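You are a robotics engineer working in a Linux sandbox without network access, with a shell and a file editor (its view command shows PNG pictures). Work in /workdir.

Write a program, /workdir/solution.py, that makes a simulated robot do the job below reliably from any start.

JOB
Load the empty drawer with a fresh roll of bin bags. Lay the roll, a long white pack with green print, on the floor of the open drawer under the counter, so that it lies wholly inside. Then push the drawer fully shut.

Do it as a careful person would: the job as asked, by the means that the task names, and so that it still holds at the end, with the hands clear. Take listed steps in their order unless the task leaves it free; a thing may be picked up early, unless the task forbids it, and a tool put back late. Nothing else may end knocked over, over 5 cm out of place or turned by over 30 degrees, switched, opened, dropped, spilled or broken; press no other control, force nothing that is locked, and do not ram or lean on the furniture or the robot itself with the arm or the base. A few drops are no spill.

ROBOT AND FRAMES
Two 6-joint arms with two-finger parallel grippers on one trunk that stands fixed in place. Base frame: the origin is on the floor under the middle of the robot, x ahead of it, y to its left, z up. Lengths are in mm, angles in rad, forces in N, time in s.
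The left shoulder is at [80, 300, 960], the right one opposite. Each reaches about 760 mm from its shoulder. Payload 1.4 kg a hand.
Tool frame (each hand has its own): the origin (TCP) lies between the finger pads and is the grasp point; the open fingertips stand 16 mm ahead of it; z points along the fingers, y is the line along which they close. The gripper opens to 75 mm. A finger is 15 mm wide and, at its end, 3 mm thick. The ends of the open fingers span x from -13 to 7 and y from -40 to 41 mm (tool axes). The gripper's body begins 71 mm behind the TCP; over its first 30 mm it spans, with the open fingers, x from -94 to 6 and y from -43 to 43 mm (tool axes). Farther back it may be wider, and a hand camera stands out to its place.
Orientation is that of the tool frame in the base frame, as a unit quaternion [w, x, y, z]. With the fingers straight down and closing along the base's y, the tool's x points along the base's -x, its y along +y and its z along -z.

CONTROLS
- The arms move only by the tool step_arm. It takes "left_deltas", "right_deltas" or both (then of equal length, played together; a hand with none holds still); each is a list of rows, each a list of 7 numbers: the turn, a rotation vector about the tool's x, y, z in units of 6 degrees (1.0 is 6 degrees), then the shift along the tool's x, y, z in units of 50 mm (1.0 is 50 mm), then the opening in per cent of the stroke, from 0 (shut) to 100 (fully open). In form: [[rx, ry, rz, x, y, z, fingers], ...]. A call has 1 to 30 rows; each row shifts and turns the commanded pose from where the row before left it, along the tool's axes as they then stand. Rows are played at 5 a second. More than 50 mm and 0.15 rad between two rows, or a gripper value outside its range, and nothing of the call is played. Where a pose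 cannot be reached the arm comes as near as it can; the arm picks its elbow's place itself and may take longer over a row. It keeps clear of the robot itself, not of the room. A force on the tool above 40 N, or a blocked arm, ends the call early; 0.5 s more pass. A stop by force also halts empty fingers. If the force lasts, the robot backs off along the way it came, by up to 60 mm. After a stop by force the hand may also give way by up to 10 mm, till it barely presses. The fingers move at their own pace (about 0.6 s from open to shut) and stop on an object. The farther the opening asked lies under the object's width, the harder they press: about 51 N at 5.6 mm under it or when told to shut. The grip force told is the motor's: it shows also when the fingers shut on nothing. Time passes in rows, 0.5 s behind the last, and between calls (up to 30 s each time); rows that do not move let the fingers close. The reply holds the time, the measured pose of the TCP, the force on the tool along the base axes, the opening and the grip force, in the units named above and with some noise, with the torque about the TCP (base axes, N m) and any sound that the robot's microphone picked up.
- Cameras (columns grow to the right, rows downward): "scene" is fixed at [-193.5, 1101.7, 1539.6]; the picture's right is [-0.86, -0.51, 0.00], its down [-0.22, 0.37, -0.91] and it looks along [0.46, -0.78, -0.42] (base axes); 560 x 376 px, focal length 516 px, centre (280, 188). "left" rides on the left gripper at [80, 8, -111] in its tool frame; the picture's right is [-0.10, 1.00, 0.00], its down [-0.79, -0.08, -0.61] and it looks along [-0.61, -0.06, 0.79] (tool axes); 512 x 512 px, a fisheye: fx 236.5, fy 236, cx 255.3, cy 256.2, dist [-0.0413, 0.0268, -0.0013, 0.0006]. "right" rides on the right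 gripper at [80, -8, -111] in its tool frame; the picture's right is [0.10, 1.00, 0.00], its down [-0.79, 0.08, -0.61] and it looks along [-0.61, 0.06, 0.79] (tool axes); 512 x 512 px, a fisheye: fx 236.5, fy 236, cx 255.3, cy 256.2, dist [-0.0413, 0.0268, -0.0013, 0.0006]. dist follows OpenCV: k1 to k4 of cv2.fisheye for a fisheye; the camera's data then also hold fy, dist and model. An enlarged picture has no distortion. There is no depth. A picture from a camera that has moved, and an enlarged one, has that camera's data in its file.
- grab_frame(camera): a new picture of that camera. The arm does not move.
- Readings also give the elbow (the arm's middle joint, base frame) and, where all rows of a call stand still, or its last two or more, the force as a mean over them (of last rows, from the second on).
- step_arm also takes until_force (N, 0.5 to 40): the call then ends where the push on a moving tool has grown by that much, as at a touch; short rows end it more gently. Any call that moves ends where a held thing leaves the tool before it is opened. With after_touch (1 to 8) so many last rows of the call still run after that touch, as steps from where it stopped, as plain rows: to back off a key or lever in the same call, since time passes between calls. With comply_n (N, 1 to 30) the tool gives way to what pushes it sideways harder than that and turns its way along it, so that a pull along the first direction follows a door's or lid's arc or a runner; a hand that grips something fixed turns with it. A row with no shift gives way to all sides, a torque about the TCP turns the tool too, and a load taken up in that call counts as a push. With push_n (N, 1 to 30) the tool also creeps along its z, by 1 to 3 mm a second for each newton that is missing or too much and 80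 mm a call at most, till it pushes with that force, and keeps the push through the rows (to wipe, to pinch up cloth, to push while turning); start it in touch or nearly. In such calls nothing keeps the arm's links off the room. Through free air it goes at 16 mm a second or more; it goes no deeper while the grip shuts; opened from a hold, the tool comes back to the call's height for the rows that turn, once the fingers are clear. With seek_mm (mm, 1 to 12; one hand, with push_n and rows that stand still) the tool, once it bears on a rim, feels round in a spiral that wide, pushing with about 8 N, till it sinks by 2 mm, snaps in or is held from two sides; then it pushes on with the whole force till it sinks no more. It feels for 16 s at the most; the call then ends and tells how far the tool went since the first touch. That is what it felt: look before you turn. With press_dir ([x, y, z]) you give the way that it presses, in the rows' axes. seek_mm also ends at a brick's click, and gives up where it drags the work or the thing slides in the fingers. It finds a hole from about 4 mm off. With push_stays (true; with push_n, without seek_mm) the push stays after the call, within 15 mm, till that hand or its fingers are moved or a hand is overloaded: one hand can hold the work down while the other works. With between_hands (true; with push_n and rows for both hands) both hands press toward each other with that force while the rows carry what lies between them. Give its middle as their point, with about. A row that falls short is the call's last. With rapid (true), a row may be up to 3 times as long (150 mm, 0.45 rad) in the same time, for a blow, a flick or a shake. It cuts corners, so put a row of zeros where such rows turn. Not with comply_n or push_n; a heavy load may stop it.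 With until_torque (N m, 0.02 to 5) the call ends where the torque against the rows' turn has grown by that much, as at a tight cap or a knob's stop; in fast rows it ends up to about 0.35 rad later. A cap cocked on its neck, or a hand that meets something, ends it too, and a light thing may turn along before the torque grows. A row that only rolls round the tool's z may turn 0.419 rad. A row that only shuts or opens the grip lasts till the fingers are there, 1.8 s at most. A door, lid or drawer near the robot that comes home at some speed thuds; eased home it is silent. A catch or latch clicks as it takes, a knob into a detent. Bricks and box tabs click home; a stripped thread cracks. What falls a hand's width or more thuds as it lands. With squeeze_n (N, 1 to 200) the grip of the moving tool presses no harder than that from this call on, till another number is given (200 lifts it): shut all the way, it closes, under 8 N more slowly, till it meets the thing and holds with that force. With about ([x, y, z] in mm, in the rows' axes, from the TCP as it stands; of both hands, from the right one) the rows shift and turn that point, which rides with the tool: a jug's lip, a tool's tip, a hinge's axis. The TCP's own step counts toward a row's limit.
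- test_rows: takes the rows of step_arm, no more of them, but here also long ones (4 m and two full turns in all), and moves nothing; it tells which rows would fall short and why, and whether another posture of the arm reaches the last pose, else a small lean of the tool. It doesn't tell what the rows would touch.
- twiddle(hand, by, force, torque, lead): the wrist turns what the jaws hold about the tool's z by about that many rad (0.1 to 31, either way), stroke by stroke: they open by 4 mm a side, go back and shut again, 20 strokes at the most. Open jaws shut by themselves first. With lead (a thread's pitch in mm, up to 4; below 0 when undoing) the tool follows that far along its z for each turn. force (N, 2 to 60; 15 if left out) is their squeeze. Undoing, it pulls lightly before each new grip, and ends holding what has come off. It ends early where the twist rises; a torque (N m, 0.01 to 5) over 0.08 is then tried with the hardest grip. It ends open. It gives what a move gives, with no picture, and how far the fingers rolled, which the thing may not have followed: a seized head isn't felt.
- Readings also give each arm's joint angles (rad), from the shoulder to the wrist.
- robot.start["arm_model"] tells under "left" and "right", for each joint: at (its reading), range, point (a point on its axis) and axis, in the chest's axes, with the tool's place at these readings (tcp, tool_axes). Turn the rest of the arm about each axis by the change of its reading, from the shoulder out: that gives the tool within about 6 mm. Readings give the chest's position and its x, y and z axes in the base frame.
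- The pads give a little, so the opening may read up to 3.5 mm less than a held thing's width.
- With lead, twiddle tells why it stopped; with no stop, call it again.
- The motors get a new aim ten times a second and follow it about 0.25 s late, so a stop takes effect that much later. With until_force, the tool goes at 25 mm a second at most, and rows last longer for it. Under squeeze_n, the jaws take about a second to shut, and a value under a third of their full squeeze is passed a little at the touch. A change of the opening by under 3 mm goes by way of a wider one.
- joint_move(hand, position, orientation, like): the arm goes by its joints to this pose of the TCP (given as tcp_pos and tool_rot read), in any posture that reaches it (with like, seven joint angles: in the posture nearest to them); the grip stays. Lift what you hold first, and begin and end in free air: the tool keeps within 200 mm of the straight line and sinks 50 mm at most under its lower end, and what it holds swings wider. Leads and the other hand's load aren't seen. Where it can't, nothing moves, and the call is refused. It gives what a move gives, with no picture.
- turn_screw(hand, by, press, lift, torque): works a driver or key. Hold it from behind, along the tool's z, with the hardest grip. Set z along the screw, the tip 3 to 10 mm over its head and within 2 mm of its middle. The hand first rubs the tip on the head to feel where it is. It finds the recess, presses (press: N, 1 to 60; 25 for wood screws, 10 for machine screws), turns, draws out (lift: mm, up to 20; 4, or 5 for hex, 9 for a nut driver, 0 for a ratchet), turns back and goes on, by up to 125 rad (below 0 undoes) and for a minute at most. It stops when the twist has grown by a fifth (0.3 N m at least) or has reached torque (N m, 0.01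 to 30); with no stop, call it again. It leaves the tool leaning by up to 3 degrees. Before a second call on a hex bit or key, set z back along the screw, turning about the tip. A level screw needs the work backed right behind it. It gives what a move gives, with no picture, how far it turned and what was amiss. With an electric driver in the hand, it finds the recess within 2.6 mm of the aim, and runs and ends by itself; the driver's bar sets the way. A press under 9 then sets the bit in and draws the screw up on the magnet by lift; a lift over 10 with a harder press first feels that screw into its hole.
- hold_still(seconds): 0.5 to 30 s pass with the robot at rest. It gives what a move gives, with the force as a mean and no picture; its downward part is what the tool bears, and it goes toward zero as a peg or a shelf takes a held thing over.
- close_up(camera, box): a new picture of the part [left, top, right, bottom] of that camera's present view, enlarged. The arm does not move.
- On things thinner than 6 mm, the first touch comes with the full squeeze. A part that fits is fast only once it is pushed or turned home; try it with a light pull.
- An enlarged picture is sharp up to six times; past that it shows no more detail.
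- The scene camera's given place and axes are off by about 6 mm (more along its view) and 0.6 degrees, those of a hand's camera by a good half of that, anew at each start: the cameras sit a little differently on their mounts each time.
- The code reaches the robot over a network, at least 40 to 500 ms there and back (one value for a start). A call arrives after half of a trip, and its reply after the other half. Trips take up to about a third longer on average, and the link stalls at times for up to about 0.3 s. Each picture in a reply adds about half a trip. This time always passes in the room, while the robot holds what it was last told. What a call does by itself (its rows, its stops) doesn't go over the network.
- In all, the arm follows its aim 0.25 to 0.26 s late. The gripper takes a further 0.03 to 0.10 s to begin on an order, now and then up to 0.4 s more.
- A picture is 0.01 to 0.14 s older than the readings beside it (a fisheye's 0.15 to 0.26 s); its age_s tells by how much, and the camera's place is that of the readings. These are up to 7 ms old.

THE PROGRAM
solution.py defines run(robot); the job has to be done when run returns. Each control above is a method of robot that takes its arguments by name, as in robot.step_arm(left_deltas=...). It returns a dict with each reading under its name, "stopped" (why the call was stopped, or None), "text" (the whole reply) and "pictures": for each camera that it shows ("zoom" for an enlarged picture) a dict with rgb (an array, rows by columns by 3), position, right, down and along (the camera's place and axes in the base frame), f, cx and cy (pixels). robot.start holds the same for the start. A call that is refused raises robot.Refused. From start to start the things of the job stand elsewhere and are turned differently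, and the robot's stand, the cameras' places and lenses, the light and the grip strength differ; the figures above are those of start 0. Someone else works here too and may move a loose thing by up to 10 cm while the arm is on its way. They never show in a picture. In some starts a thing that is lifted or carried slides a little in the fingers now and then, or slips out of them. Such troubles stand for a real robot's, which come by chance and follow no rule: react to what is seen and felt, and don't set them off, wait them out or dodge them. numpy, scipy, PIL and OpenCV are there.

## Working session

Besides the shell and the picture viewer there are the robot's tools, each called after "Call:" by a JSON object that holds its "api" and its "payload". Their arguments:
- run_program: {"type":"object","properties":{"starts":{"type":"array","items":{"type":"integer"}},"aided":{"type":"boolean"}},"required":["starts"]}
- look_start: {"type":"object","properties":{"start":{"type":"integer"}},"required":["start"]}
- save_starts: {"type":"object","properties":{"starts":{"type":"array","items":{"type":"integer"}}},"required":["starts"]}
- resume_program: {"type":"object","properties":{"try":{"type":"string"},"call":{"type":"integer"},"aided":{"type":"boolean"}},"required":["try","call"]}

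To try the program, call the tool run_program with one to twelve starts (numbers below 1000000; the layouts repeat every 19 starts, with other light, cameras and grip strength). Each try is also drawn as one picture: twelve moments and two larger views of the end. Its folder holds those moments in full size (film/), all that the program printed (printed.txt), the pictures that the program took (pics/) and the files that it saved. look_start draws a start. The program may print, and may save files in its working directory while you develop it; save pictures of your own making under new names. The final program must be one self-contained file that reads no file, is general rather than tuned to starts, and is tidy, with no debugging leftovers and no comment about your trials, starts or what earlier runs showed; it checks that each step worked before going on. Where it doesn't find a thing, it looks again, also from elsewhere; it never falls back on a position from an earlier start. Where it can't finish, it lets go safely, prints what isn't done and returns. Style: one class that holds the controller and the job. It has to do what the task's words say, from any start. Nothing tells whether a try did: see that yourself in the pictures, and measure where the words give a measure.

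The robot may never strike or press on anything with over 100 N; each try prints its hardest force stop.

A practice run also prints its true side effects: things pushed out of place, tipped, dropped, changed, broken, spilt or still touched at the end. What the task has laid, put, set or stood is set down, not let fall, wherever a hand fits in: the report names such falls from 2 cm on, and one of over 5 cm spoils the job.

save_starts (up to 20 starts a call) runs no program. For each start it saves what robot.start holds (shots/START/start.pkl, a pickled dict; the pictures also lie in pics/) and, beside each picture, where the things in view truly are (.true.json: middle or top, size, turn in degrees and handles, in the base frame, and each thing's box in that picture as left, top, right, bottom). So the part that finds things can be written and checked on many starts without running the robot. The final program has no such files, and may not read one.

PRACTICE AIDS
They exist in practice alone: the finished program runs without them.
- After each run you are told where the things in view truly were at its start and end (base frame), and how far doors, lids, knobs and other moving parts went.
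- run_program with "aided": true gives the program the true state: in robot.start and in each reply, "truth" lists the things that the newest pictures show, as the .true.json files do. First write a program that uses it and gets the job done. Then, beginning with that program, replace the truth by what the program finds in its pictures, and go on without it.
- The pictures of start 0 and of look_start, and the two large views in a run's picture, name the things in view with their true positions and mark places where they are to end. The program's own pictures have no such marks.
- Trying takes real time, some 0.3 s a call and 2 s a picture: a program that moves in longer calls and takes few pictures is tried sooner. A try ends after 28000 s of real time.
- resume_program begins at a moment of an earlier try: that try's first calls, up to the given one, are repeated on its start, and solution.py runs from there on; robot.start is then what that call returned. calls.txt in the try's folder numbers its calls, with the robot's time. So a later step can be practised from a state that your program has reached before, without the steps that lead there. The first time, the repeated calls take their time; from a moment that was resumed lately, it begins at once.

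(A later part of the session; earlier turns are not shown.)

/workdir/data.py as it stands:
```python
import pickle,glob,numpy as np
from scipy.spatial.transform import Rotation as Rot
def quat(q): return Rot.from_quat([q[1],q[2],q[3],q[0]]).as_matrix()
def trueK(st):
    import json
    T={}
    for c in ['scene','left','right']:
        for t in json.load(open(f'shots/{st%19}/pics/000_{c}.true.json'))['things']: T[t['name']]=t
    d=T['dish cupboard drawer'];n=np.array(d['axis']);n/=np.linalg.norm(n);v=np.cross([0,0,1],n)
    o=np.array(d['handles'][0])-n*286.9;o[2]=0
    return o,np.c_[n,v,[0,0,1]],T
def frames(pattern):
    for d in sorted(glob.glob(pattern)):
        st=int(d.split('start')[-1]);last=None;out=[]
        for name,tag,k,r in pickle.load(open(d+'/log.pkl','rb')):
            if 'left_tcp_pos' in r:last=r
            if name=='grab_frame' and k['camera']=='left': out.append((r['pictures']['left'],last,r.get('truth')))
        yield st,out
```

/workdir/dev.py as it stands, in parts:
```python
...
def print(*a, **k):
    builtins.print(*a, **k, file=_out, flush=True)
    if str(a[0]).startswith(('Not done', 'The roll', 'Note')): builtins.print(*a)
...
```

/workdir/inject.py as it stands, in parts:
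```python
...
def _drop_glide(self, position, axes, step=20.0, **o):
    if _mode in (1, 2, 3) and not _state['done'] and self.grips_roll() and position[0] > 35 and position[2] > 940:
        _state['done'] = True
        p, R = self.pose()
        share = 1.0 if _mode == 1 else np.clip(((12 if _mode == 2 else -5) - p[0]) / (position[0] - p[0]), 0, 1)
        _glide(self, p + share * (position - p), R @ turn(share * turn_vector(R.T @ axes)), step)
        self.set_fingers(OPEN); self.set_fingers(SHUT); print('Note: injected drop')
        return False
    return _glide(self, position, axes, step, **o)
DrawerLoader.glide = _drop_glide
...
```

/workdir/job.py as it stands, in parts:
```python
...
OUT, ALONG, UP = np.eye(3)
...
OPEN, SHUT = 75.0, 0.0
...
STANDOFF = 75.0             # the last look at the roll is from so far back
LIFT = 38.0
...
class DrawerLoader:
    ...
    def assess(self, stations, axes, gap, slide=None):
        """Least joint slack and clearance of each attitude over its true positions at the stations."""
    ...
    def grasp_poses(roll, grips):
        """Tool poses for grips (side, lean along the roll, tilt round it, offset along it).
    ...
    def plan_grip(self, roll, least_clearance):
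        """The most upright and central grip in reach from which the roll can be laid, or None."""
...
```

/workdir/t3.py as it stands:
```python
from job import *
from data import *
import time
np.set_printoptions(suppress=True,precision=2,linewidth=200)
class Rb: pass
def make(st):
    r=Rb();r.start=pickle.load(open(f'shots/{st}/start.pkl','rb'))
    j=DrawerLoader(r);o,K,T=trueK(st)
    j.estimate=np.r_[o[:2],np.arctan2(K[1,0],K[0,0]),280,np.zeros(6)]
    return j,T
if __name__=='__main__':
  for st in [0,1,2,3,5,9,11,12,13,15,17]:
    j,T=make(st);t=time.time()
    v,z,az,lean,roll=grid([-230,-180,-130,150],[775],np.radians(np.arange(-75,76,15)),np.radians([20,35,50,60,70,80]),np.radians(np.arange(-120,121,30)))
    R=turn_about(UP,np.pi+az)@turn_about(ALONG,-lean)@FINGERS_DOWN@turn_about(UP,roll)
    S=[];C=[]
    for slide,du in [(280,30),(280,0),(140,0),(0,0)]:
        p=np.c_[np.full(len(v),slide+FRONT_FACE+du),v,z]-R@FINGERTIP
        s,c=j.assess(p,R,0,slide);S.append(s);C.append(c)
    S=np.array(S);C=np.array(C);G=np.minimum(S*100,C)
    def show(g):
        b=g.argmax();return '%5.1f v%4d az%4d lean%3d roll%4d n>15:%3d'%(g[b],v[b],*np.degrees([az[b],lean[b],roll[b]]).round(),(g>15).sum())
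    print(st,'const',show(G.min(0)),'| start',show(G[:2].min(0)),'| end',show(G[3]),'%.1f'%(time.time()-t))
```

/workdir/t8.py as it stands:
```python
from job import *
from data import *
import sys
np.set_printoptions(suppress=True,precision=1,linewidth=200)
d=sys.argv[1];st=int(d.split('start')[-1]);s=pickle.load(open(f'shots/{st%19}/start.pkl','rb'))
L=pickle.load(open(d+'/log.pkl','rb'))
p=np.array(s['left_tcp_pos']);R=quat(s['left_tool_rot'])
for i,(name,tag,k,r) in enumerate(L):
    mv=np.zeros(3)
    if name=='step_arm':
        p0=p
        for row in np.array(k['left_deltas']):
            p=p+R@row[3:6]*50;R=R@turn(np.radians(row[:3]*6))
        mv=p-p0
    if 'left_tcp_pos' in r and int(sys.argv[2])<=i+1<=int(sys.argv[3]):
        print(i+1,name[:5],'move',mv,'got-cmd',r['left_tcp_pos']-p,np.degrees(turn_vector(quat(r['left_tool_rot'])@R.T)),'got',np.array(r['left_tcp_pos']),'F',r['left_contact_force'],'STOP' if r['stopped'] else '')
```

Call:
{"api": "run_program", "payload": {"starts": [1900,3805,7602], "aided": true}}

```text
start 1900: the program ran to its end; ended at 185 s after 64 calls; force stops 0; side effects: none; picture: runs/008_start1900/film.png
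truly, at the start (base frame, mm): roll of trash bags middle [572.0, 267.0, 937.0], turned 137.0 degrees; dish cupboard drawer inside top [648.0, 169.0, 768.0], turned -45.0 degrees; dish cupboard drawer middle [602.0, 122.0, 786.0], slid to 280.0 (shut 0.0, open 475.0); gas range front right knob middle [347.0, 413.0, 856.0], turned to 0.0 degrees (shut 0.0, open 160.0); gas range back right knob middle [276.0, 484.0, 856.0], turned to 0.0 degrees (shut 0.0, open 160.0); front right burner cap middle [395.0, 595.0, 935.0], turned -45.0 degrees; serving spoon middle [627.0, 462.0, 921.0], turned 45.0 degrees; wooden spoon middle [698.0, 419.0, 918.0], turned 43.0 degrees
truly, at the end (base frame, mm): dish cupboard drawer middle [800.0, 320.0, 786.0], slid to -0.0 (shut 0.0, open 475.0); gas range front right knob middle [347.0, 413.0, 856.0], turned to 0.0 degrees (shut 0.0, open 160.0); wooden spoon middle [698.0, 419.0, 918.0], turned 43.0 degrees; trivet middle [797.0, 235.0, 919.0], turned -45.0 degrees; serving spoon middle [627.0, 462.0, 921.0], turned 45.0 degrees; lid middle [818.0, 45.0, 1004.0], turned -45.0 degrees; front right burner cap middle [395.0, 595.0, 935.0], turned -45.0 degrees
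truly, parts that move: dish cupboard drawer slides from 0 (shut) to 475 (open) mm: 280 at the start, -0 to 280 on the way, -0 at the end; gas range front right knob turns from 0 (shut) to 160 (open) degrees: 0 at the start, 0 to 0 on the way, 0 at the end; gas range back right knob turns from 0 (shut) to 160 (open) degrees: 0 at the start, 0 to 0 on the way, 0 at the end; dish cupboard door turns from 0 (shut) to 94 (open) degrees: 0 at the start, 0 to 0 on the way, 0 at the end
Note: injected drop
The roll lies in the drawer, and the drawer is shut.

start 3805: the program ran to its end; ended at 184 s after 63 calls; force stops 0; side effects: none; picture: runs/008_start3805/film.png
truly, at the start (base frame, mm): roll of trash bags middle [454.0, 400.0, 937.0], turned -45.0 degrees; dish cupboard drawer inside top [578.0, 240.0, 768.0], turned -45.0 degrees; dish cupboard drawer middle [531.0, 193.0, 786.0], slid to 280.0 (shut 0.0, open 475.0); gas range back right knob middle [205.0, 555.0, 856.0], turned to 0.0 degrees (shut 0.0, open 160.0); gas range front right knob middle [276.0, 484.0, 856.0], turned to 0.0 degrees (shut 0.0, open 160.0); front right burner cap middle [324.0, 666.0, 935.0], turned -45.0 degrees; gas range oven dial middle [64.0, 696.0, 856.0], turned to 0.0 degrees (shut 0.0, open 230.0); right range grate middle [406.0, 801.0, 934.0], turned -45.0 degrees; serving spoon middle [515.0, 574.0, 921.0], turned 45.0 degrees; wooden spoon middle [585.0, 532.0, 918.0], turned 43.0 degrees
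truly, at the end (base frame, mm): dish cupboard drawer middle [729.0, 391.0, 786.0], slid to 0.0 (shut 0.0, open 475.0); gas range front right knob middle [276.0, 484.0, 856.0], turned to 0.0 degrees (shut 0.0, open 160.0); trivet middle [684.0, 348.0, 919.0], turned -45.0 degrees; lid middle [706.0, 157.0, 1004.0], turned -45.0 degrees; cumin jar middle [706.0, 157.0, 960.0], turned -45.0 degrees; wooden spoon middle [585.0, 532.0, 918.0], turned 43.0 degrees; gas range back right knob middle [205.0, 555.0, 856.0], turned to 0.0 degrees (shut 0.0, open 160.0); serving spoon middle [515.0, 574.0, 921.0], turned 45.0 degrees; front right burner cap middle [324.0, 666.0, 935.0], turned -45.0 degrees
truly, parts that move: dish cupboard drawer slides from 0 (shut) to 475 (open) mm: 280 at the start, 0 to 280 on the way, 0 at the end; gas range back right knob turns from 0 (shut) to 160 (open) degrees: 0 at the start, 0 to 0 on the way, 0 at the end; gas range front right knob turns from 0 (shut) to 160 (open) degrees: 0 at the start, 0 to 0 on the way, 0 at the end; gas range oven dial turns from 0 (shut) to 230 (open) degrees: 0 at the start, 0 to 0 on the way, 0 at the end; dish cupboard door turns from 0 (shut) to 94 (open) degrees: 0 at the start, 0 to 0 on the way, 0 at the end
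Note: injected drop
The roll lies in the drawer, and the drawer is shut.

start 7602: the program ran to its end; ended at 239 s after 68 calls; force stops 0; side effects: none; picture: runs/008_start7602/film.png
truly, at the start (base frame, mm): roll of trash bags middle [564.0, 573.0, 937.0], turned -45.0 degrees; dish cupboard drawer inside top [648.0, 452.0, 768.0], turned -45.0 degrees; dish cupboard drawer middle [602.0, 405.0, 786.0], slid to 280.0 (shut 0.0, open 475.0); gas range front right knob middle [347.0, 696.0, 856.0], turned to 0.0 degrees (shut 0.0, open 160.0)
truly, at the end (base frame, mm): dish cupboard drawer middle [800.0, 603.0, 786.0], slid to 0.0 (shut 0.0, open 475.0); lid middle [815.0, 330.0, 1004.0], turned -45.0 degrees; cumin jar middle [815.0, 330.0, 960.0], turned -45.0 degrees; trivet middle [794.0, 521.0, 919.0], turned -45.0 degrees
truly, parts that move: dish cupboard drawer slides from 0 (shut) to 475 (open) mm: 280 at the start, 0 to 280 on the way, 0 at the end; gas range front right knob turns from 0 (shut) to 160 (open) degrees: 0 at the start, 0 to 0 on the way, 0 at the end; gas range back right knob turns from 0 (shut) to 160 (open) degrees: 0 at the start, 0 to 0 on the way, 0 at the end; dish cupboard door turns from 0 (shut) to 94 (open) degrees: 0 at the start, 0 to 0 on the way, 0 at the end
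The roll lies in the drawer, and the drawer is shut.
```

```bash
cd /workdir; for s in 1900 3805 7602; do echo == $s; grep -vE "^plan_way|^plan_laying" runs/008_start$s/trace.txt | sed -E 's/ \([0-9.]+s\)//; s/xy .* shift \[[^]]*\]//; s/F \[[^]]*\] //; s/step n=[0-9]+ //' | cut -c1-130 | sed -n '/injected\|blinded/,/plan_strokes/p'; done
```

```text
== 1900
Note: injected drop
   #25 t=59.8 K [  99.1  -34.4 1039.2] gap 0.0  
look #27 good True matched 144  | true 632 152 slide 280
find_roll [102.7 -40.1 795. ] head 0.8 score 0.72 | true [101. -36. 794.] head 0.0 tilt 2
plan_grip [-1. 12.  0.  0.]
   #28 t=67.7 K [102.7 -55.5 876. ] gap 74.5  
look #30 good True matched 29  | true 632 152 slide 280
find_roll [101.4 -39.6 795. ] head 0.6 score 0.79 | true [101. -36. 794.] head 0.0 tilt 2
   #31 t=72.7 K [100.4 -50.2 854.1] gap 74.5  
   #32 t=75.8 K [100.4 -40.9 801.1] gap 74.5 {'until_force': 18} 
   #33 t=77.1 K [100.1 -40.2 794.8] gap 74.5 {'until_force': 18} 
look #35 good True matched 33  | true 632 152 slide 280
find_roll [102.7 -38.2 795. ] head 1.3 score 0.74 | true [101. -36. 794.] head 0.0 tilt 2
   #36 t=83.6 K [ 98.5 -38.7 789.5] gap 49.5  
   #37 t=86.4 K [101.1 -46.2 809.3] gap 49.5  
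   #38 t=87.8 K [119.1 -66.2 812.8] gap 49.5  
   #39 t=88.9 K [118.3 -63.9 806.9] gap 49.5  
   #40 t=91.6 K [117.6 -61.8 789.9] gap 49.5 {'until_force': 8} ['stopped in row 9 (left hand): the force on the tool changed by a
   #41 t=93.6 K [117.7 -59.4 788.8] gap 74.6  
   #42 t=95.3 K [119.2 -68.  824.4] gap 74.6  
   #43 t=97.1 K [119.6 -69.1 893.4] gap 74.6  
look #45 good True matched 37  | true 632 152 slide 280
find_roll [123.1 -62.8 795. ] head 0.6 score 0.74 | true [121. -60. 794.] head 0.0 tilt 2
plan_strokes [([-17.0, -78.0, 850.0], [-0.88, 0.32, -0.34], 65, 19.4)]
== 3805
Note: injected drop
   #21 t=49.4 K [  16.9  -90.7 1028.6] gap 0.0  
look #23 good True matched 118  | true 561 223 slide 280
find_roll [ 44.2 -88.5 795. ] head 0.1 score 0.62 | true [ 44. -88. 793.] head 180.0 tilt 53
plan_grip [ -1.  12. -35.   0.]
   #24 t=63.6 K [ 80.9 -37.5 985.7] gap 74.6  
   #25 t=65.3 K [117.8 -24.3 942.4] gap 74.6  
   #26 t=67.8 K [  91.1 -103.2  866.9] gap 74.6  
look #28 good False matched 23  | true 561 223 slide 280
find_roll [ 41.8 -89.7 795. ] head 1.1 score 0.68 | true [ 44. -88. 793.] head 180.0 tilt 53
   #29 t=73.3 K [ 77.1 -99.7 850.9] gap 74.6  
   #30 t=76.4 K [ 51.6 -92.1 806.9] gap 74.6 {'until_force': 18} 
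   #31 t=77.5 K [ 48.3 -88.8 807. ] gap 74.5 {'until_force': 18} 
   #32 t=78.5 K [ 48.  -88.1 807.2] gap 74.5 {'until_force': 18} 
look #34 good False matched 0  | true 561 223 slide 280
find_roll [ 38.2 -89.3 795. ] head 1.5 score 0.73 | true [ 44. -88. 793.] head 180.0 tilt 53
   #35 t=83.2 K [ 46.9 -87.7 806.7] gap 49.0  
   #36 t=86.1 K [ 53.2 -95.6 830.1] gap 49.0  
   #37 t=87.5 K [ 87.6 -63.2 836.9] gap 49.0  
   #38 t=88.6 K [ 86.7 -60.4 827.3] gap 49.0  
   #39 t=91.2 K [ 79.7 -55.9 807.3] gap 49.0 {'until_force': 8} ['stopped in row 9 (left hand): the force on the tool changed by a
   #40 t=93.0 K [ 79.2 -57.4 808.2] gap 74.8  
   #41 t=94.7 K [106.1 -66.9 840.1] gap 74.9  
   #42 t=96.3 K [106.7 -71.  906.4] gap 74.9  
look #44 good False matched 25  | true 560 222 slide 279
find_roll [ 69.3 -57.5 795. ] head 179.0 score 0.72 | true [ 71. -58. 793.] head 178.0 tilt 53
plan_strokes [([-18.0, -72.0, 856.0], [-0.82, 0.0, -0.57], 65, 19.9)]
== 7602
blinded
   #7 t=20.9 K [ 124.1  -20.6 1109.2] gap 0.0  
look #9 good True matched 125  | true 632 435 slide 280
find_roll [ -52.3 -145.1  937. ] head 2.2 score 0.74 | true [ -50. -146.  937.] head 180.0 tilt 2
blinded
   #10 t=29.5 K [ 167.5  -37.5 1029.9] gap 0.0  
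look #12 good True matched 94  | true 632 435 slide 280
find_roll [ -56.  -142.8  937. ] head 0.9 score 0.81 | true [ -50. -146.  937.] head 180.0 tilt 2
blinded
   #13 t=41.2 K [  40.8  -20.  1061.3] gap 0.0  
look #15 good True matched 99  | true 632 435 slide 280
find_roll [ -52.5 -143.3  937. ] head 1.7 score 0.71 | true [ -50. -146.  937.] head 180.0 tilt 2
blinded
   #16 t=53.1 K [  20.7  -85.2 1063.3] gap 0.0  
   #17 t=58.5 K [ -20.3 -109.2 1129.7] gap 0.0  
look #19 good True matched 82  | true 632 435 slide 280
find_roll [ -51.3 -146.9  937. ] head 179.8 score 0.97 | true [ -50. -146.  937.] head 180.0 tilt 2
plan_grip [ -1.  33. -21.   0.]
   #20 t=67.1 K [ -24.9 -188.5 1007.3] gap 74.3  
look #22 good True matched 130  | true 632 435 slide 280
find_roll [-37.8 -86.9 937. ] head 179.3 score 0.95 | true [-35. -84. 937.] head 180.0 tilt 2
look #24 good True matched 130  | true 632 435 slide 280
find_roll [-37.7 -87.3 937. ] head 179.8 score 0.95 | true [-35. -84. 937.] head 180.0 tilt 2
plan_grip [  1.  40. -21.   0.]
   #25 t=79.3 K [ -16.8 -139.3  992.1] gap 74.3  
look #27 good True matched 111  | true 632 435 slide 280
find_roll [-37. -84. 937.] head 0.5 score 0.95 | true [-35. -84. 937.] head 180.0 tilt 2
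blinded
look #29 good True matched 107  | true 632 435 slide 280
find_roll [-37.2 -84.4 937. ] head 0.1 score 0.95 | true [-35. -84. 937.] head 180.0 tilt 2
blinded
   #30 t=92.2 K [ 120.5  -16.7 1102.1] gap 0.0  
look #32 good True matched 128  | true 632 435 slide 280
find_roll [-36.5 -84.2 937. ] head 0.5 score 0.86 | true [-35. -84. 937.] head 180.0 tilt 2
blinded
   #33 t=104.6 K [ 194.3  -15.  1005.4] gap 0.0  
look #35 good True matched 67  | true 632 435 slide 280
find_roll [-39.9 -83.1 937. ] head 179.9 score 0.87 | true [-35. -84. 937.] head 180.0 tilt 2
blinded
   #36 t=117.1 K [  74.1   -4.  1041.7] gap 0.0  
   #37 t=119.2 K [  40.2  -20.3 1060.9] gap 0.0  
look #39 good True matched 99  | true 632 435 slide 280
find_roll [-35.4 -83.2 937. ] head 0.1 score 0.85 | true [-35. -84. 937.] head 180.0 tilt 2
plan_grip [ -1.  40. -21.   0.]
   #40 t=134.8 K [  33.1  -97.8 1011.1] gap 74.9  
   #41 t=139.6 K [ -11.2 -131.2  998.2] gap 74.9  
look #43 good True matched 108  | true 632 435 slide 280
find_roll [-37.  -89.9 937. ] head 0.0 score 0.96 | true [-35. -84. 937.] head 180.0 tilt 2
   #44 t=149.0 K [ -20.4 -125.8  989.3] gap 74.9  
   #45 t=152.2 K [-33.3 -91.9 949.3] gap 74.9 {'until_force': 18} 
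   #46 t=153.4 K [-33.6 -89.4 941.7] gap 74.9 {'until_force': 18} 
look #48 good True matched 46  | true 632 435 slide 280
find_roll [-36. -88. 937.] head 178.4 score 0.74 | true [-35. -84. 937.] head 180.0 tilt 2
   #49 t=161.4 K [-34.4 -87.9 943.1] gap 49.4  
   #50 t=164.1 K [-27.5 -90.9 968.9] gap 49.4  
   #51 t=167.0 K [ 85.2  -4.6 956.6] gap 49.4  
   #52 t=170.0 K [ 86.8  -5.6 817.4] gap 49.4  
   #53 t=172.6 K [ 78.1   0.4 798.9] gap 49.4 {'until_force': 8} ['stopped in row 8 (left hand): the force on the tool changed by 
   #54 t=174.5 K [ 77.8   0.8 799.3] gap 75.1  
   #55 t=176.3 K [ 90.1 -24.9 827. ] gap 75.1  
   #56 t=178.1 K [ 94.8 -28.7 890.2] gap 75.1  
look #58 good True matched 47  | true 632 435 slide 280
find_roll [ 76.    2.3 795. ] head 178.7 score 0.78 | true [ 78.   7. 794.] head 179.0 tilt 2
plan_strokes [([-16.0, 152.0, 781.0], [-0.93, 0.34, -0.17], 0, 23.8)]
```

```bash
cd /workdir && export OMP_NUM_THREADS=1 OPENBLAS_NUM_THREADS=1 && cat > t21.py <<'E'
from t3 import *
import sys
for st in map(int,sys.argv[1:]):
    j,T=make(st);out=[]
    for v in (-110,0):
      for u in (-20,0,10,20,35,190):
        roll=SimpleNamespace(centre=np.array([u,v,795.]),axis=np.array([0,1.,0]))
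        g=j.plan_grip(roll,3)
        if g is None: out.append('%d:--'%u);continue
        p,R,room=j.grasp_poses(roll,g);b=-STANDOFF*R[:,2];s,c=j.assess([p[None],p[None]+LIFT*UP,p[None]+b/2,p[None]+b],R[None],OPEN)
        out.append('%d:c%.0f t%.0f'%(u,c[0],np.degrees(g[2])))
      out.append('||')
    print(st,' '.join(out),flush=True)
E
(python3 t21.py 0 2 5 > my/o1.txt &  python3 t21.py 11 13 15 > my/o2.txt; wait); cat my/o1.txt my/o2.txt; grep -n "left the\|left  \|find_roll" runs/005_start2/trace.txt runs/005_start13/trace.txt | cut -c1-200; sed -n 18,30p runs/005_start2/trace.txt | cut -c1-200
```

```text
0 -20:-- 0:-- 10:-- 20:-- 35:c10 t-35 190:c5 t35 || -20:-- 0:-- 10:-- 20:-- 35:c10 t-35 190:c4 t35 ||
2 -20:-- 0:-- 10:-- 20:-- 35:c10 t-35 190:-- || -20:-- 0:-- 10:-- 20:-- 35:c10 t-35 190:-- ||
5 -20:-- 0:-- 10:-- 20:-- 35:c10 t-35 190:c5 t35 || -20:-- 0:-- 10:-- 20:-- 35:c10 t-35 190:c5 t35 ||
11 -20:-- 0:-- 10:-- 20:-- 35:c10 t-35 190:-- || -20:-- 0:-- 10:-- 20:-- 35:c9 t-35 190:c3 t35 ||
13 -20:-- 0:-- 10:-- 20:-- 35:c10 t-35 190:c5 t35 || -20:-- 0:-- 10:-- 20:-- 35:c9 t-35 190:c3 t35 ||
15 -20:-- 0:-- 10:-- 20:-- 35:c10 t-35 190:c5 t35 || -20:-- 0:-- 10:-- 20:-- 35:c10 t-35 190:c5 t35 ||
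runs/005_start2/trace.txt:5:find_roll (0.7s) [ -52.3 -144.9  936. ] head 179.0 score 0.84 | true [ -54. -146.  937.] head 180.0 tilt 2
runs/005_start2/trace.txt:11:find_roll (1.0s) [ -51.7 -152.4  936. ] head 0.0 score 0.78 | true [ -54. -146.  937.] head 180.0 tilt 2
runs/005_start2/trace.txt:16:find_roll (0.9s) [ -50.1 -153.2  936. ] head 0.0 score 0.76 | true [ -54. -146.  937.] head 180.0 tilt 2
runs/005_start2/trace.txt:20:   #17 step n=13 t=35.3 K [ 63.4 -50.6 969.7] F [-6.1, -1.8, -1.0] gap 0.0  ['stopped in row 12 (left hand): the held thing left the tool; the commanded ']
runs/005_start2/trace.txt:22:find_roll (0.7s) [  19.8 -128.4  794. ] head 1.0 score 0.69 | true [  20. -110.  793.] head 180.0 tilt 53
runs/005_start13/trace.txt:4:find_roll (1.1s) [ -55.2 -168.6  936. ] head 2.0 score 0.83 | true [ -54. -156.  937.] head 0.0 tilt 2
runs/005_start13/trace.txt:10:find_roll (0.5s) [ -34.5 -219.2  936. ] head 0.0 score 0.81 | true [ -35. -219.  937.] head 178.0 tilt 2
runs/005_start13/trace.txt:16:find_roll (0.4s) [ -33.5 -225.6  936. ] head 2.0 score 0.78 | true [ -35. -219.  937.] head 178.0 tilt 2
runs/005_start13/trace.txt:21:find_roll (1.0s) [ -34. -226.  936.] head 179.0 score 0.78 | true [ -35. -219.  937.] head 178.0 tilt 2
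runs/005_start13/trace.txt:25:   #19 step n=14 t=37.0 K [  45.1 -155.9  962.7] F [6.8, 4.2, 2.9] gap 0.0  ['stopped in row 9 (left hand): the held thing left the tool; the commanded p']
runs/005_start13/trace.txt:27:find_roll (0.7s) [  -7.7 -212.   936. ] head 2.0 score 0.77 | true [  -9. -201.  937.] head 2.0 tilt 2
runs/005_start13/trace.txt:35:find_roll (0.6s) [ -13.9 -208.2  936. ] head 178.0 score 0.84 | true [ -14. -202.  937.] head 178.0 tilt 2
runs/005_start13/trace.txt:39:find_roll (0.7s) [ -14.2 -209.6  936. ] head 179.0 score 0.80 | true [ -14. -202.  937.] head 178.0 tilt 2
runs/005_start13/trace.txt:44:find_roll (0.8s) [ -11.9 -208.8  936. ] head 0.0 score 0.77 | true [ -14. -202.  937.] head 178.0 tilt 2
runs/005_start13/trace.txt:55:find_roll (1.0s) [117.8 -95.8 794. ] head 165.0 score 0.75 | true [109. -86. 794.] head 165.0 tilt 2
plan_laying (0.5s) (array([ 83., -29., 802.]), array([-0.31,  0.55, -0.78]), array([-0.93, -0.  ,  0.37]))
   #16 step n=4 t=32.3 K [ -37.6 -153.6  964.3] F [-11.8, -6.9, -6.8] gap 49.0  
   #17 step n=13 t=35.3 K [ 63.4 -50.6 969.7] F [-6.1, -1.8, -1.0] gap 0.0  ['stopped in row 12 (left hand): the held thing left the tool; the commanded ']
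look (0.1s) #19 good True matched 98 xy 629 434 head 224.3 slide 280.9 twist [-0.5 -1.4 -1.2] shift [-1.8 -1.8  0.9] | true 628 432 slide 280
find_roll (0.7s) [  19.8 -128.4  794. ] head 1.0 score 0.69 | true [  20. -110.  793.] head 180.0 tilt 53
Not done: lay the roll in the drawer; push the drawer shut (no grip on the roll is within reach).
plan_way (0.0s) 1
   #20 step n=22 t=43.0 K [ 263.1  -69.2 1124.3] F [1.1, 1.2, -1.5] gap 0.0  
```

```bash
cd /workdir && python3 - <<'E'
s=open('inject.py').read()
s=s.replace("_mode in (1, 2, 3)","_mode in (1, 2, 3, 7)").replace("1.0 if _mode == 1 else","1.0 if _mode in (1, 7) else")
s=s.replace("print('Note: injected drop')\n","print('Note: injected drop')\n        if _mode == 7: raise RuntimeError('test ends here')\n")
open('inject.py','w').write(s)
E
cat job.py dev.py inject.py > solution.py; echo $((13300+8))
```

```text
13308
```

Call:
{"api": "run_program", "payload": {"starts": [13308,5713,11408], "aided": true}}

```text
start 13308: the program ran to its end; ended at 82 s after 27 calls; force stops 0; side effects: bin bag roll was dropped, not set down; picture: runs/009_start13308/film.png
truly, at the start (base frame, mm): roll of trash bags middle [566.0, 274.0, 937.0], turned -46.0 degrees; dish cupboard drawer inside top [613.0, 204.0, 768.0], turned -45.0 degrees; dish cupboard drawer middle [566.0, 158.0, 786.0], slid to 280.0 (shut 0.0, open 475.0); gas range front right knob middle [311.0, 449.0, 856.0], turned to 0.0 degrees (shut 0.0, open 160.0); gas range back right knob middle [241.0, 519.0, 856.0], turned to 0.0 degrees (shut 0.0, open 160.0); front right burner cap middle [359.0, 631.0, 935.0], turned -45.0 degrees; serving spoon middle [594.0, 495.0, 921.0], turned 45.0 degrees; wooden spoon middle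 [665.0, 453.0, 918.0], turned 43.0 degrees; gas range oven dial middle [99.0, 661.0, 856.0], turned to 0.0 degrees (shut 0.0, open 230.0)
truly, at the end (base frame, mm): roll of trash bags middle [500.0, 144.0, 794.0], turned -46.0 degrees; dish cupboard drawer inside top [613.0, 204.0, 768.0], turned -45.0 degrees; dish cupboard drawer middle [566.0, 158.0, 786.0], slid to 280.0 (shut 0.0, open 475.0); lid middle [785.0, 78.0, 1004.0], turned -45.0 degrees; trivet middle [764.0, 269.0, 919.0], turned -45.0 degrees; cumin jar middle [785.0, 78.0, 960.0], turned -45.0 degrees; wooden spoon middle [665.0, 453.0, 918.0], turned 43.0 degrees; serving spoon middle [594.0, 495.0, 921.0], turned 45.0 degrees
truly, parts that move: dish cupboard drawer slides from 0 (shut) to 475 (open) mm: 280 at the start, 280 to 280 on the way, 280 at the end; gas range front right knob turns from 0 (shut) to 160 (open) degrees: 0 at the start, 0 to 0 on the way, 0 at the end; gas range back right knob turns from 0 (shut) to 160 (open) degrees: 0 at the start, 0 to 0 on the way, 0 at the end; gas range oven dial turns from 0 (shut) to 230 (open) degrees: 0 at the start, 0 to 0 on the way, 0 at the end
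Note: injected drop
Not done: lay the roll in the drawer; push the drawer shut (test ends here).

start 5713: the program ran to its end; ended at 288 s after 115 calls; force stops 0; side effects: none; picture: runs/009_start5713/film.png
truly, at the start (base frame, mm): roll of trash bags middle [483.0, 604.0, 937.0], turned 0.0 degrees; dish cupboard drawer inside top [639.0, 578.0, 768.0], turned 0.0 degrees; dish cupboard drawer middle [639.0, 512.0, 786.0], slid to 280.0 (shut 0.0, open 475.0); gas range back right knob middle [153.0, 537.0, 856.0], turned to 0.0 degrees (shut 0.0, open 160.0); gas range front right knob middle [253.0, 537.0, 856.0], turned to 0.0 degrees (shut 0.0, open 160.0); front right burner cap middle [158.0, 700.0, 935.0], turned 0.0 degrees; gas range oven dial middle [-47.0, 537.0, 856.0], turned to 0.0 degrees (shut 0.0, open 230.0); right range grate middle [120.0, 853.0, 934.0], turned 0.0 degrees; serving spoon middle [403.0, 770.0, 921.0], turned 90.0 degrees; wooden spoon middle [483.0, 790.0, 918.0], turned 88.0 degrees; gas range back left knob middle [-247.0, 537.0, 856.0], turned to 0.0 degrees (shut 0.0, open 160.0)
truly, at the end (base frame, mm): dish cupboard drawer middle [639.0, 792.0, 786.0], slid to -0.0 (shut 0.0, open 475.0); lid middle [833.0, 610.0, 1004.0], turned 0.0 degrees; trivet middle [683.0, 730.0, 919.0], turned 0.0 degrees; gas range front right knob middle [253.0, 537.0, 856.0], turned to 0.0 degrees (shut 0.0, open 160.0); cumin jar middle [833.0, 610.0, 960.0], turned 0.0 degrees; wooden spoon middle [483.0, 790.0, 918.0], turned 88.0 degrees; serving spoon middle [403.0, 770.0, 921.0], turned 90.0 degrees
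truly, parts that move: dish cupboard drawer slides from 0 (shut) to 475 (open) mm: 280 at the start, -0 to 280 on the way, -0 at the end; gas range back right knob turns from 0 (shut) to 160 (open) degrees: 0 at the start, 0 to 0 on the way, 0 at the end; gas range front right knob turns from 0 (shut) to 160 (open) degrees: 0 at the start, 0 to 0 on the way, 0 at the end; gas range oven dial turns from 0 (shut) to 230 (open) degrees: 0 at the start, 0 to 0 on the way, 0 at the end; gas range back left knob turns from 0 (shut) to 160 (open) degrees: 0 at the start, 0 to 0 on the way, 0 at the end; dish cupboard door turns from 0 (shut) to 94 (open) degrees: 0 at the start, 0 to 0 on the way, 0 at the end
Note: injected drop
The roll lies in the drawer, and the drawer is shut.

start 11408: the program ran to its end; ended at 49 s after 20 calls; force stops 0; side effects: none; picture: runs/009_start11408/film.png
truly, at the start (base frame, mm): roll of trash bags middle [566.0, 274.0, 937.0], turned -46.0 degrees; dish cupboard drawer inside top [613.0, 204.0, 768.0], turned -45.0 degrees; dish cupboard drawer middle [566.0, 158.0, 786.0], slid to 280.0 (shut 0.0, open 475.0); gas range front right knob middle [311.0, 449.0, 856.0], turned to 0.0 degrees (shut 0.0, open 160.0); gas range back right knob middle [241.0, 519.0, 856.0], turned to 0.0 degrees (shut 0.0, open 160.0); serving spoon middle [594.0, 495.0, 921.0], turned 45.0 degrees; wooden spoon middle [665.0, 453.0, 918.0], turned 43.0 degrees
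truly, at the end (base frame, mm): roll of trash bags middle [566.0, 274.0, 937.0], turned -46.0 degrees; dish cupboard drawer inside top [613.0, 204.0, 768.0], turned -45.0 degrees; dish cupboard drawer middle [566.0, 158.0, 786.0], slid to 280.0 (shut 0.0, open 475.0); gas range front right knob middle [311.0, 449.0, 856.0], turned to 0.0 degrees (shut 0.0, open 160.0)
truly, parts that move: dish cupboard drawer slides from 0 (shut) to 475 (open) mm: 280 at the start, 280 to 280 on the way, 280 at the end; gas range front right knob turns from 0 (shut) to 160 (open) degrees: 0 at the start, 0 to 0 on the way, 0 at the end; gas range back right knob turns from 0 (shut) to 160 (open) degrees: 0 at the start, 0 to 0 on the way, 0 at the end
Not done: lay the roll in the drawer; push the drawer shut (the open drawer was not found).
```

```bash
cd /workdir; for s in 5713; do echo == $s; grep -vE "^plan_way|^plan_laying|^look" runs/009_start$s/trace.txt | sed -E 's/ \([0-9.]+s\)//; s/xy .* shift \[[^]]*\]//; s/F \[[^]]*\] //; s/step n=[0-9]+ //' | cut -c1-120 | sed -n '/injected\|blinded/,/plan_strokes/p'; done; grep search runs/009_start11408/trace.txt
```

```text
== 5713
Note: injected drop
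   #21 t=47.9 K [  -3.3 -137.5 1064.2] gap 0.0  
find_roll [ -11.2 -133.6  937. ] head 5.4 score 0.84 | true [  -8. -133.  937.] head 6.0 tilt 2
plan_grip [ 1. 26. -7.  0.]
   #24 t=57.7 K [  -6.9 -164.7 1011. ] gap 74.6  
find_roll [ -11.  -132.9  937. ] head 5.1 score 0.83 | true [  -8. -133.  937.] head 6.0 tilt 2
   #27 t=63.9 K [  -9.  -153.7 1003.6] gap 74.6  
   #28 t=66.9 K [ -14.5 -129.6  959.5] gap 74.6 {'until_force': 18} 
   #29 t=68.0 K [ -14.5 -129.6  959.5] gap 74.6 {'until_force': 18} 
   #30 t=69.0 K [ -14.5 -129.6  959. ] gap 74.6 {'until_force': 18} 
   #31 t=70.5 K [ -14.5 -129.6  959. ] gap 74.6  
   #32 t=72.5 K [ -11.8 -148.  1001.7] gap 74.6  
   #33 t=74.2 K [  -9.  -151.4 1081.5] gap 74.6  
find_roll [ -11.5 -132.2  937. ] head 5.6 score 0.83 | true [  -8. -133.  937.] head 6.0 tilt 2
plan_grip [-1. 26. -7.  0.]
   #36 t=85.8 K [  -5.6 -161.9 1014.3] gap 74.6  
find_roll [ -10.8 -133.2  937. ] head 6.1 score 0.82 | true [  -8. -133.  937.] head 6.0 tilt 2
   #39 t=92.9 K [  -9.3 -154.9 1001.3] gap 74.6  
   #40 t=96.0 K [ -13.3 -130.2  958. ] gap 74.6 {'until_force': 18} 
   #41 t=97.0 K [ -13.3 -130.2  958. ] gap 74.6 {'until_force': 18} 
   #42 t=98.0 K [ -13.3 -130.2  958. ] gap 74.6 {'until_force': 18} 
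   #43 t=99.6 K [ -13.3 -130.2  958. ] gap 74.6  
   #44 t=101.6 K [ -11.  -148.3 1000.1] gap 74.6  
   #45 t=103.2 K [ -10.1 -151.2 1078.2] gap 74.6  
find_roll [ -11.6 -132.1  937. ] head 5.8 score 0.84 | true [  -8. -133.  937.] head 6.0 tilt 2
plan_grip [-1. 26. -7.  0.]
   #48 t=116.0 K [  -6.  -161.6 1011.3] gap 74.6  
find_roll [ -10.6 -133.1  937. ] head 6.0 score 0.83 | true [  -8. -133.  937.] head 6.0 tilt 2
   #51 t=126.8 K [  -8.8 -154.3 1001.8] gap 74.6  
   #52 t=129.9 K [ -13.8 -129.1  957.7] gap 74.6 {'until_force': 18} 
   #53 t=130.9 K [ -13.8 -129.1  957.7] gap 74.6 {'until_force': 18} 
   #54 t=131.9 K [ -13.8 -129.1  957.7] gap 74.6 {'until_force': 18} 
   #55 t=133.5 K [ -13.8 -129.1  957.7] gap 74.6  
   #56 t=135.5 K [ -11.  -147.2  999. ] gap 74.6  
   #57 t=137.3 K [  -9.2 -151.4 1080.1] gap 74.6  
find_roll [ -11.6 -132.   937. ] head 6.2 score 0.83 | true [  -8. -133.  937.] head 6.0 tilt 2
plan_grip [-1. 26. -7.  0.]
   #60 t=147.4 K [  -7.2 -162.7 1011.6] gap 74.6  
find_roll [ -10.5 -133.3  937. ] head 5.9 score 0.83 | true [  -8. -133.  937.] head 6.0 tilt 2
   #63 t=153.3 K [  -9.2 -154.4 1003.9] gap 74.6  
   #64 t=156.4 K [ -13.5 -130.   957.9] gap 74.6 {'until_force': 18} 
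   #65 t=157.4 K [ -13.5 -130.   957.9] gap 74.6 {'until_force': 18} 
   #66 t=158.4 K [ -13.5 -130.   957.9] gap 74.6 {'until_force': 18} 
   #67 t=160.0 K [ -13.5 -130.   957.9] gap 74.6  
   #68 t=162.1 K [ -10.5 -147.1 1005.1] gap 74.6  
   #69 t=163.7 K [  -9.7 -150.3 1078.1] gap 74.6  ['left hand out of reach, approached as far as the arm can: row 5 (row
find_roll [ -11.6 -132.4  937. ] head 5.9 score 0.83 | true [  -8. -133.  937.] head 6.0 tilt 2
plan_grip [ 1. 26. -7.  0.]
   #72 t=175.3 K [  -4.2 -167.8  996.6] gap 74.6  
find_roll [ -11.  -133.8  937. ] head 5.5 score 0.84 | true [  -8. -133.  937.] head 6.0 tilt 2
   #75 t=181.4 K [  -6.4 -159.5  991.4] gap 74.6  
   #76 t=184.4 K [ -11.1 -136.3  944. ] gap 74.6 {'until_force': 18} 
   #77 t=185.7 K [ -11.8 -134.   934. ] gap 74.6 {'until_force': 18} 
find_roll [ -10.4 -131.8  937. ] head 6.6 score 0.82 | true [  -8. -133.  937.] head 6.0 tilt 2
   #80 t=193.9 K [ -13.5 -133.8  932.7] gap 49.0  
   #81 t=196.7 K [  -9.4 -140.8  961.5] gap 49.0  
   #82 t=197.7 K [ -11.2 -128.9  961. ] gap 49.0  
   #83 t=200.4 K [118.7 -67.  961.9] gap 49.0  
   #84 t=203.7 K [115.7 -47.  844.4] gap 0.0  ['stopped in row 11 (left hand): the held thing left the tool; the command
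   #85 t=205.3 K [116.4 -49.9 899.5] gap 0.0  
find_roll [113.  -58.4 795. ] head 13.8 score 0.82 | true [112. -57. 794.] head 13.0 tilt 2
plan_grip [ 1. 19.  0.  0.]
   #88 t=211.5 K [107.6 -83.4 868.6] gap 74.8  
find_roll [113.3 -62.1 795. ] head 13.9 score 0.81 | true [112. -57. 794.] head 13.0 tilt 2
   #91 t=216.0 K [108.3 -78.9 851.2] gap 74.8  
   #92 t=219.1 K [110.8 -66.7 797. ] gap 74.8 {'until_force': 18} 
   #93 t=220.1 K [110.2 -64.2 793.9] gap 74.8 {'until_force': 18} 
find_roll [115.3 -60.1 795. ] head 14.1 score 0.82 | true [112. -57. 794.] head 13.0 tilt 2
   #96 t=225.8 K [111.3 -61.3 794.2] gap 49.3  
   #97 t=228.1 K [113.3 -70.8 812.6] gap 49.3  
   #98 t=229.7 K [118.4 -70.4 811.5] gap 49.3  
   #99 t=230.7 K [117.3 -66.3 807.5] gap 49.3  
   #100 t=233.1 K [118.3 -63.1 794.9] gap 49.3 {'until_force': 8} ['stopped in row 8 (left hand): the force on the tool 
   #101 t=234.9 K [118.3 -63.1 794.9] gap 75.0  
   #102 t=236.6 K [119.2 -75.3 830.3] gap 75.0  
   #103 t=238.2 K [119.5 -76.7 902.4] gap 75.0  
find_roll [124.8 -61.5 795. ] head 0.9 score 0.83 | true [123. -60. 794.] head 0.0 tilt 2
plan_strokes [([-18.0, -223.0, 790.0], [-0.82, 0.0, -0.57], 0, 23.8)]
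search_furniture (3.4s) 197
search_furniture (3.5s) None
search_furniture (3.2s) 171
search_furniture (5.9s) None
search_furniture (3.7s) None
search_furniture (4.9s) None
```

View /workdir/runs/009_start5713/film.png

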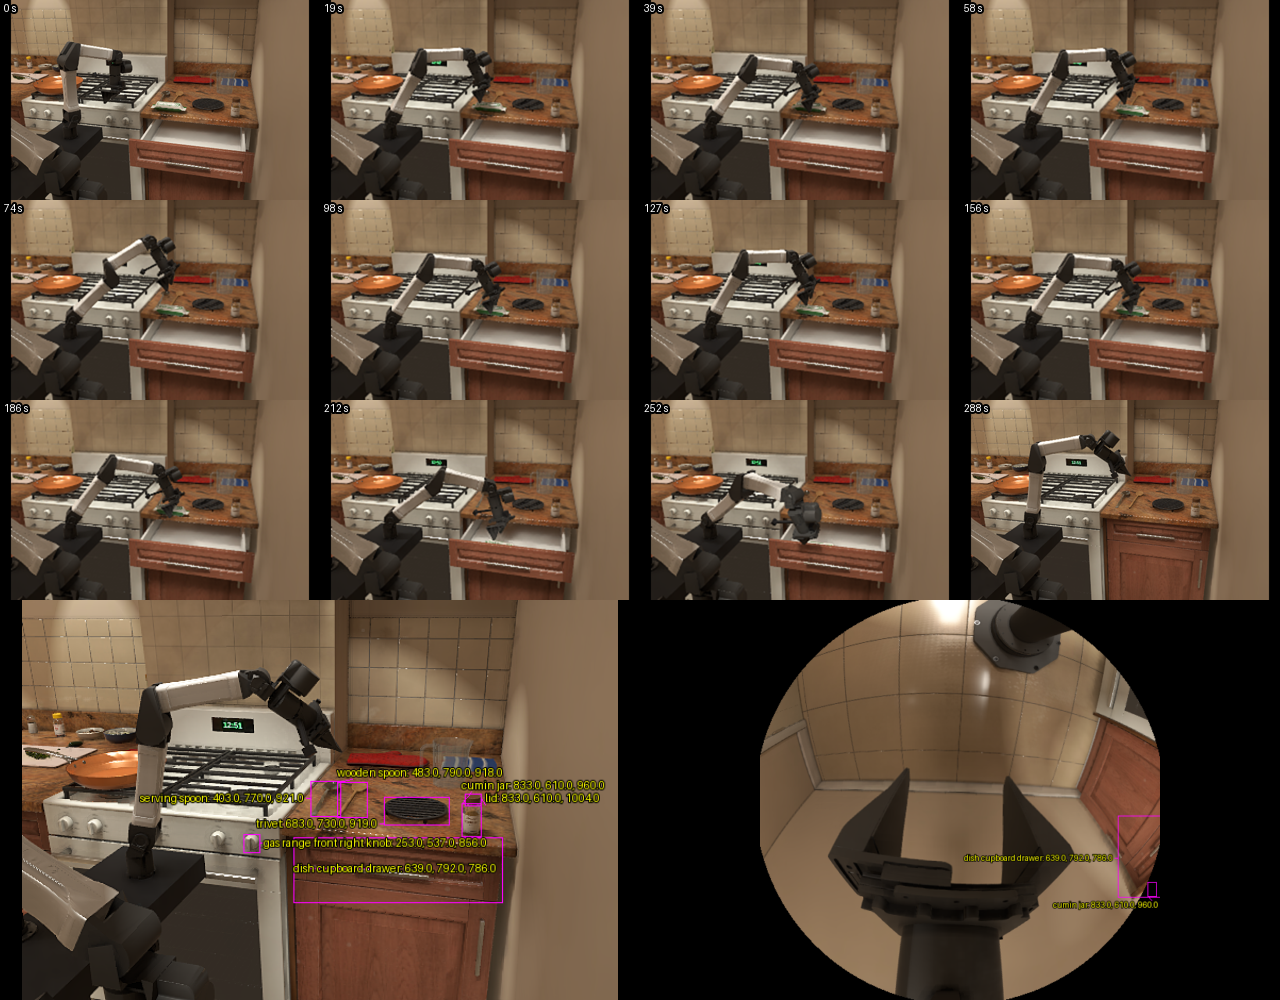

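```bash
cd /workdir && export OMP_NUM_THREADS=1 OPENBLAS_NUM_THREADS=1 && python3 t8.py runs/009_start5713 7 33 | grep step | cut -c1-150; python3 - <<'E'
import pickle,glob,re,collections
C=collections.Counter()
for d in glob.glob('runs/00[4-9]_*'):
    for n,t,k,r in pickle.load(open(d+'/log.pkl','rb')):
        for l in r['text'].split('\n'):
            if not l.startswith(('time','left_','right_','chest','left joints','right joints')): C[re.sub(r'-?[0-9.]+','N',l)]+=1
for l,c in C.most_common(): print(c,l[:400])
E
```

```text
7 step_ move [  54.3  293.6 -124.4] got-cmd [-1.5 -3.1 -0.1] [-0.1  0.5  0.3] got [ 442.8  590.6 1004.2] F [-3.7, -3.3, -2.6] 
10 step_ move [ 19.7   9.9 -24.4] got-cmd [-2.7 -1.1  3.1] [-0.2  0.4  0.7] got [461.3 602.6 983. ] F [-5.1, -4.8, -1.7] 
11 step_ move [ 22.9   6.3 -46.8] got-cmd [-1.4  1.   7.6] [ 0.3 -0.3 -0. ] got [485.5 611.  940.7] F [-1.3, 0.0, 0.6] 
12 step_ move [ 2.7  0.8 -5.6] got-cmd [-2.7 -0.1 11.7] [ 0.4 -0.4 -0. ] got [486.9 610.7 939.2] F [-2.4, -1.0, 2.8] 
13 step_ move [-0.5 -0.1  1.1] got-cmd [-2.2  0.1 10.7] [ 0.4 -0.4 -0. ] got [486.9 610.7 939.3] F [-4.3, -2.4, 1.6] 
16 step_ move [0. 0. 0.] got-cmd [-1.9  0.2 10.6] [ 0.4 -0.4 -0. ] got [487.2 610.8 939.2] F [-0.6, 0.2, 2.4] 
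17 step_ move [-2.1  1.  48.5] got-cmd [-5.  -3.2 -6.3] [-1.1  1.4  0.2] got [482.  608.4 970.8] F [-7.6, -5.1, -5.7] 
18 step_ move [ 25.3 -51.4  -5.3] got-cmd [-3.3 -0.1 -6. ] [-0.9  1.4  0.1] got [509.  560.1 965.8] F [4.0, 3.2, -0.2] 
19 step_ move [0. 0. 0.] got-cmd [-2.8  0.2 -5.9] [-0.8  1.3  0. ] got [509.5 560.4 965.9] F [-1.5, -0.3, -1.7] 
20 step_ move [0. 0. 0.] got-cmd [ 3.5  2.4 16. ] [ 1.  -2.2 -0.1] got [515.8 562.6 987.8] F [-0.4, 0.7, 1.3] STOP
21 step_ move [-6.5 -3.2 76.5] got-cmd [ 0.7  0.3 15.1] [ 1.1 -2.2  0. ] got [ 506.5  557.3 1063.4] F [-5.0, -3.3, -1.3] 
24 step_ move [-28.6   3.2 -45.4] got-cmd [2.3 0.2 7.9] [ 0.4 -1.2  0.2] got [ 479.5  560.4 1010.8] F [4.3, 3.1, 2.9] 
27 step_ move [  8.    1.7 -19.7] got-cmd [ 2.2  1.2 21. ] [ 1.2 -2.6 -0.3] got [ 487.4  563.2 1004.1] F [3.5, 1.6, 3.8] 
28 step_ move [ 23.4   4.3 -46.8] got-cmd [ 2.8  3.1 23.5] [ 1.  -2.8 -0.4] got [511.4 569.3 959.8] F [-0.9, 0.1, 1.5] 
29 step_ move [-0.  0.  0.] got-cmd [ 2.8  3.1 23.4] [ 0.9 -2.8 -0.5] got [511.4 569.3 959.7] F [-0.7, 0.3, 0.6] 
30 step_ move [0. 0. 0.] got-cmd [ 3.   3.  22.6] [ 0.9 -2.7 -0.5] got [511.6 569.2 958.9] F [-2.5, -0.1, 0.9] 
31 step_ move [0. 0. 0.] got-cmd [ 3.1  3.  22.5] [ 0.9 -2.7 -0.5] got [511.7 569.2 958.8] F [-1.9, -0.8, 0.7] 
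32 step_ move [-19.   -0.7  61.6] got-cmd [3.2 0.7 4.2] [ 0.1 -0.7  0. ] got [ 492.8  566.3 1002.1] F [0.1, -0.3, -2.5] 
33 step_ move [-0.5 -0.5 69.6] got-cmd [ 0.7 -1.8 14.7] [ 1.  -2.   0.1] got [ 489.8  563.3 1082.1] F [-1.7, -1.6, -0.2] 
265 taken
59 stopped in row N (left hand): the force on the tool changed by as much as was asked; the commanded pose now lies on the row's line, as far along as the tool got
23 heard: click
5 stopped in row N (left hand): the held thing left the tool; the commanded pose is now the measured one
3 heard: thud
1 left hand out of reach, approached as far as the arm can: row N (row N: joint N at its end (N is at the shoulder); short by N mm and N rad)
```

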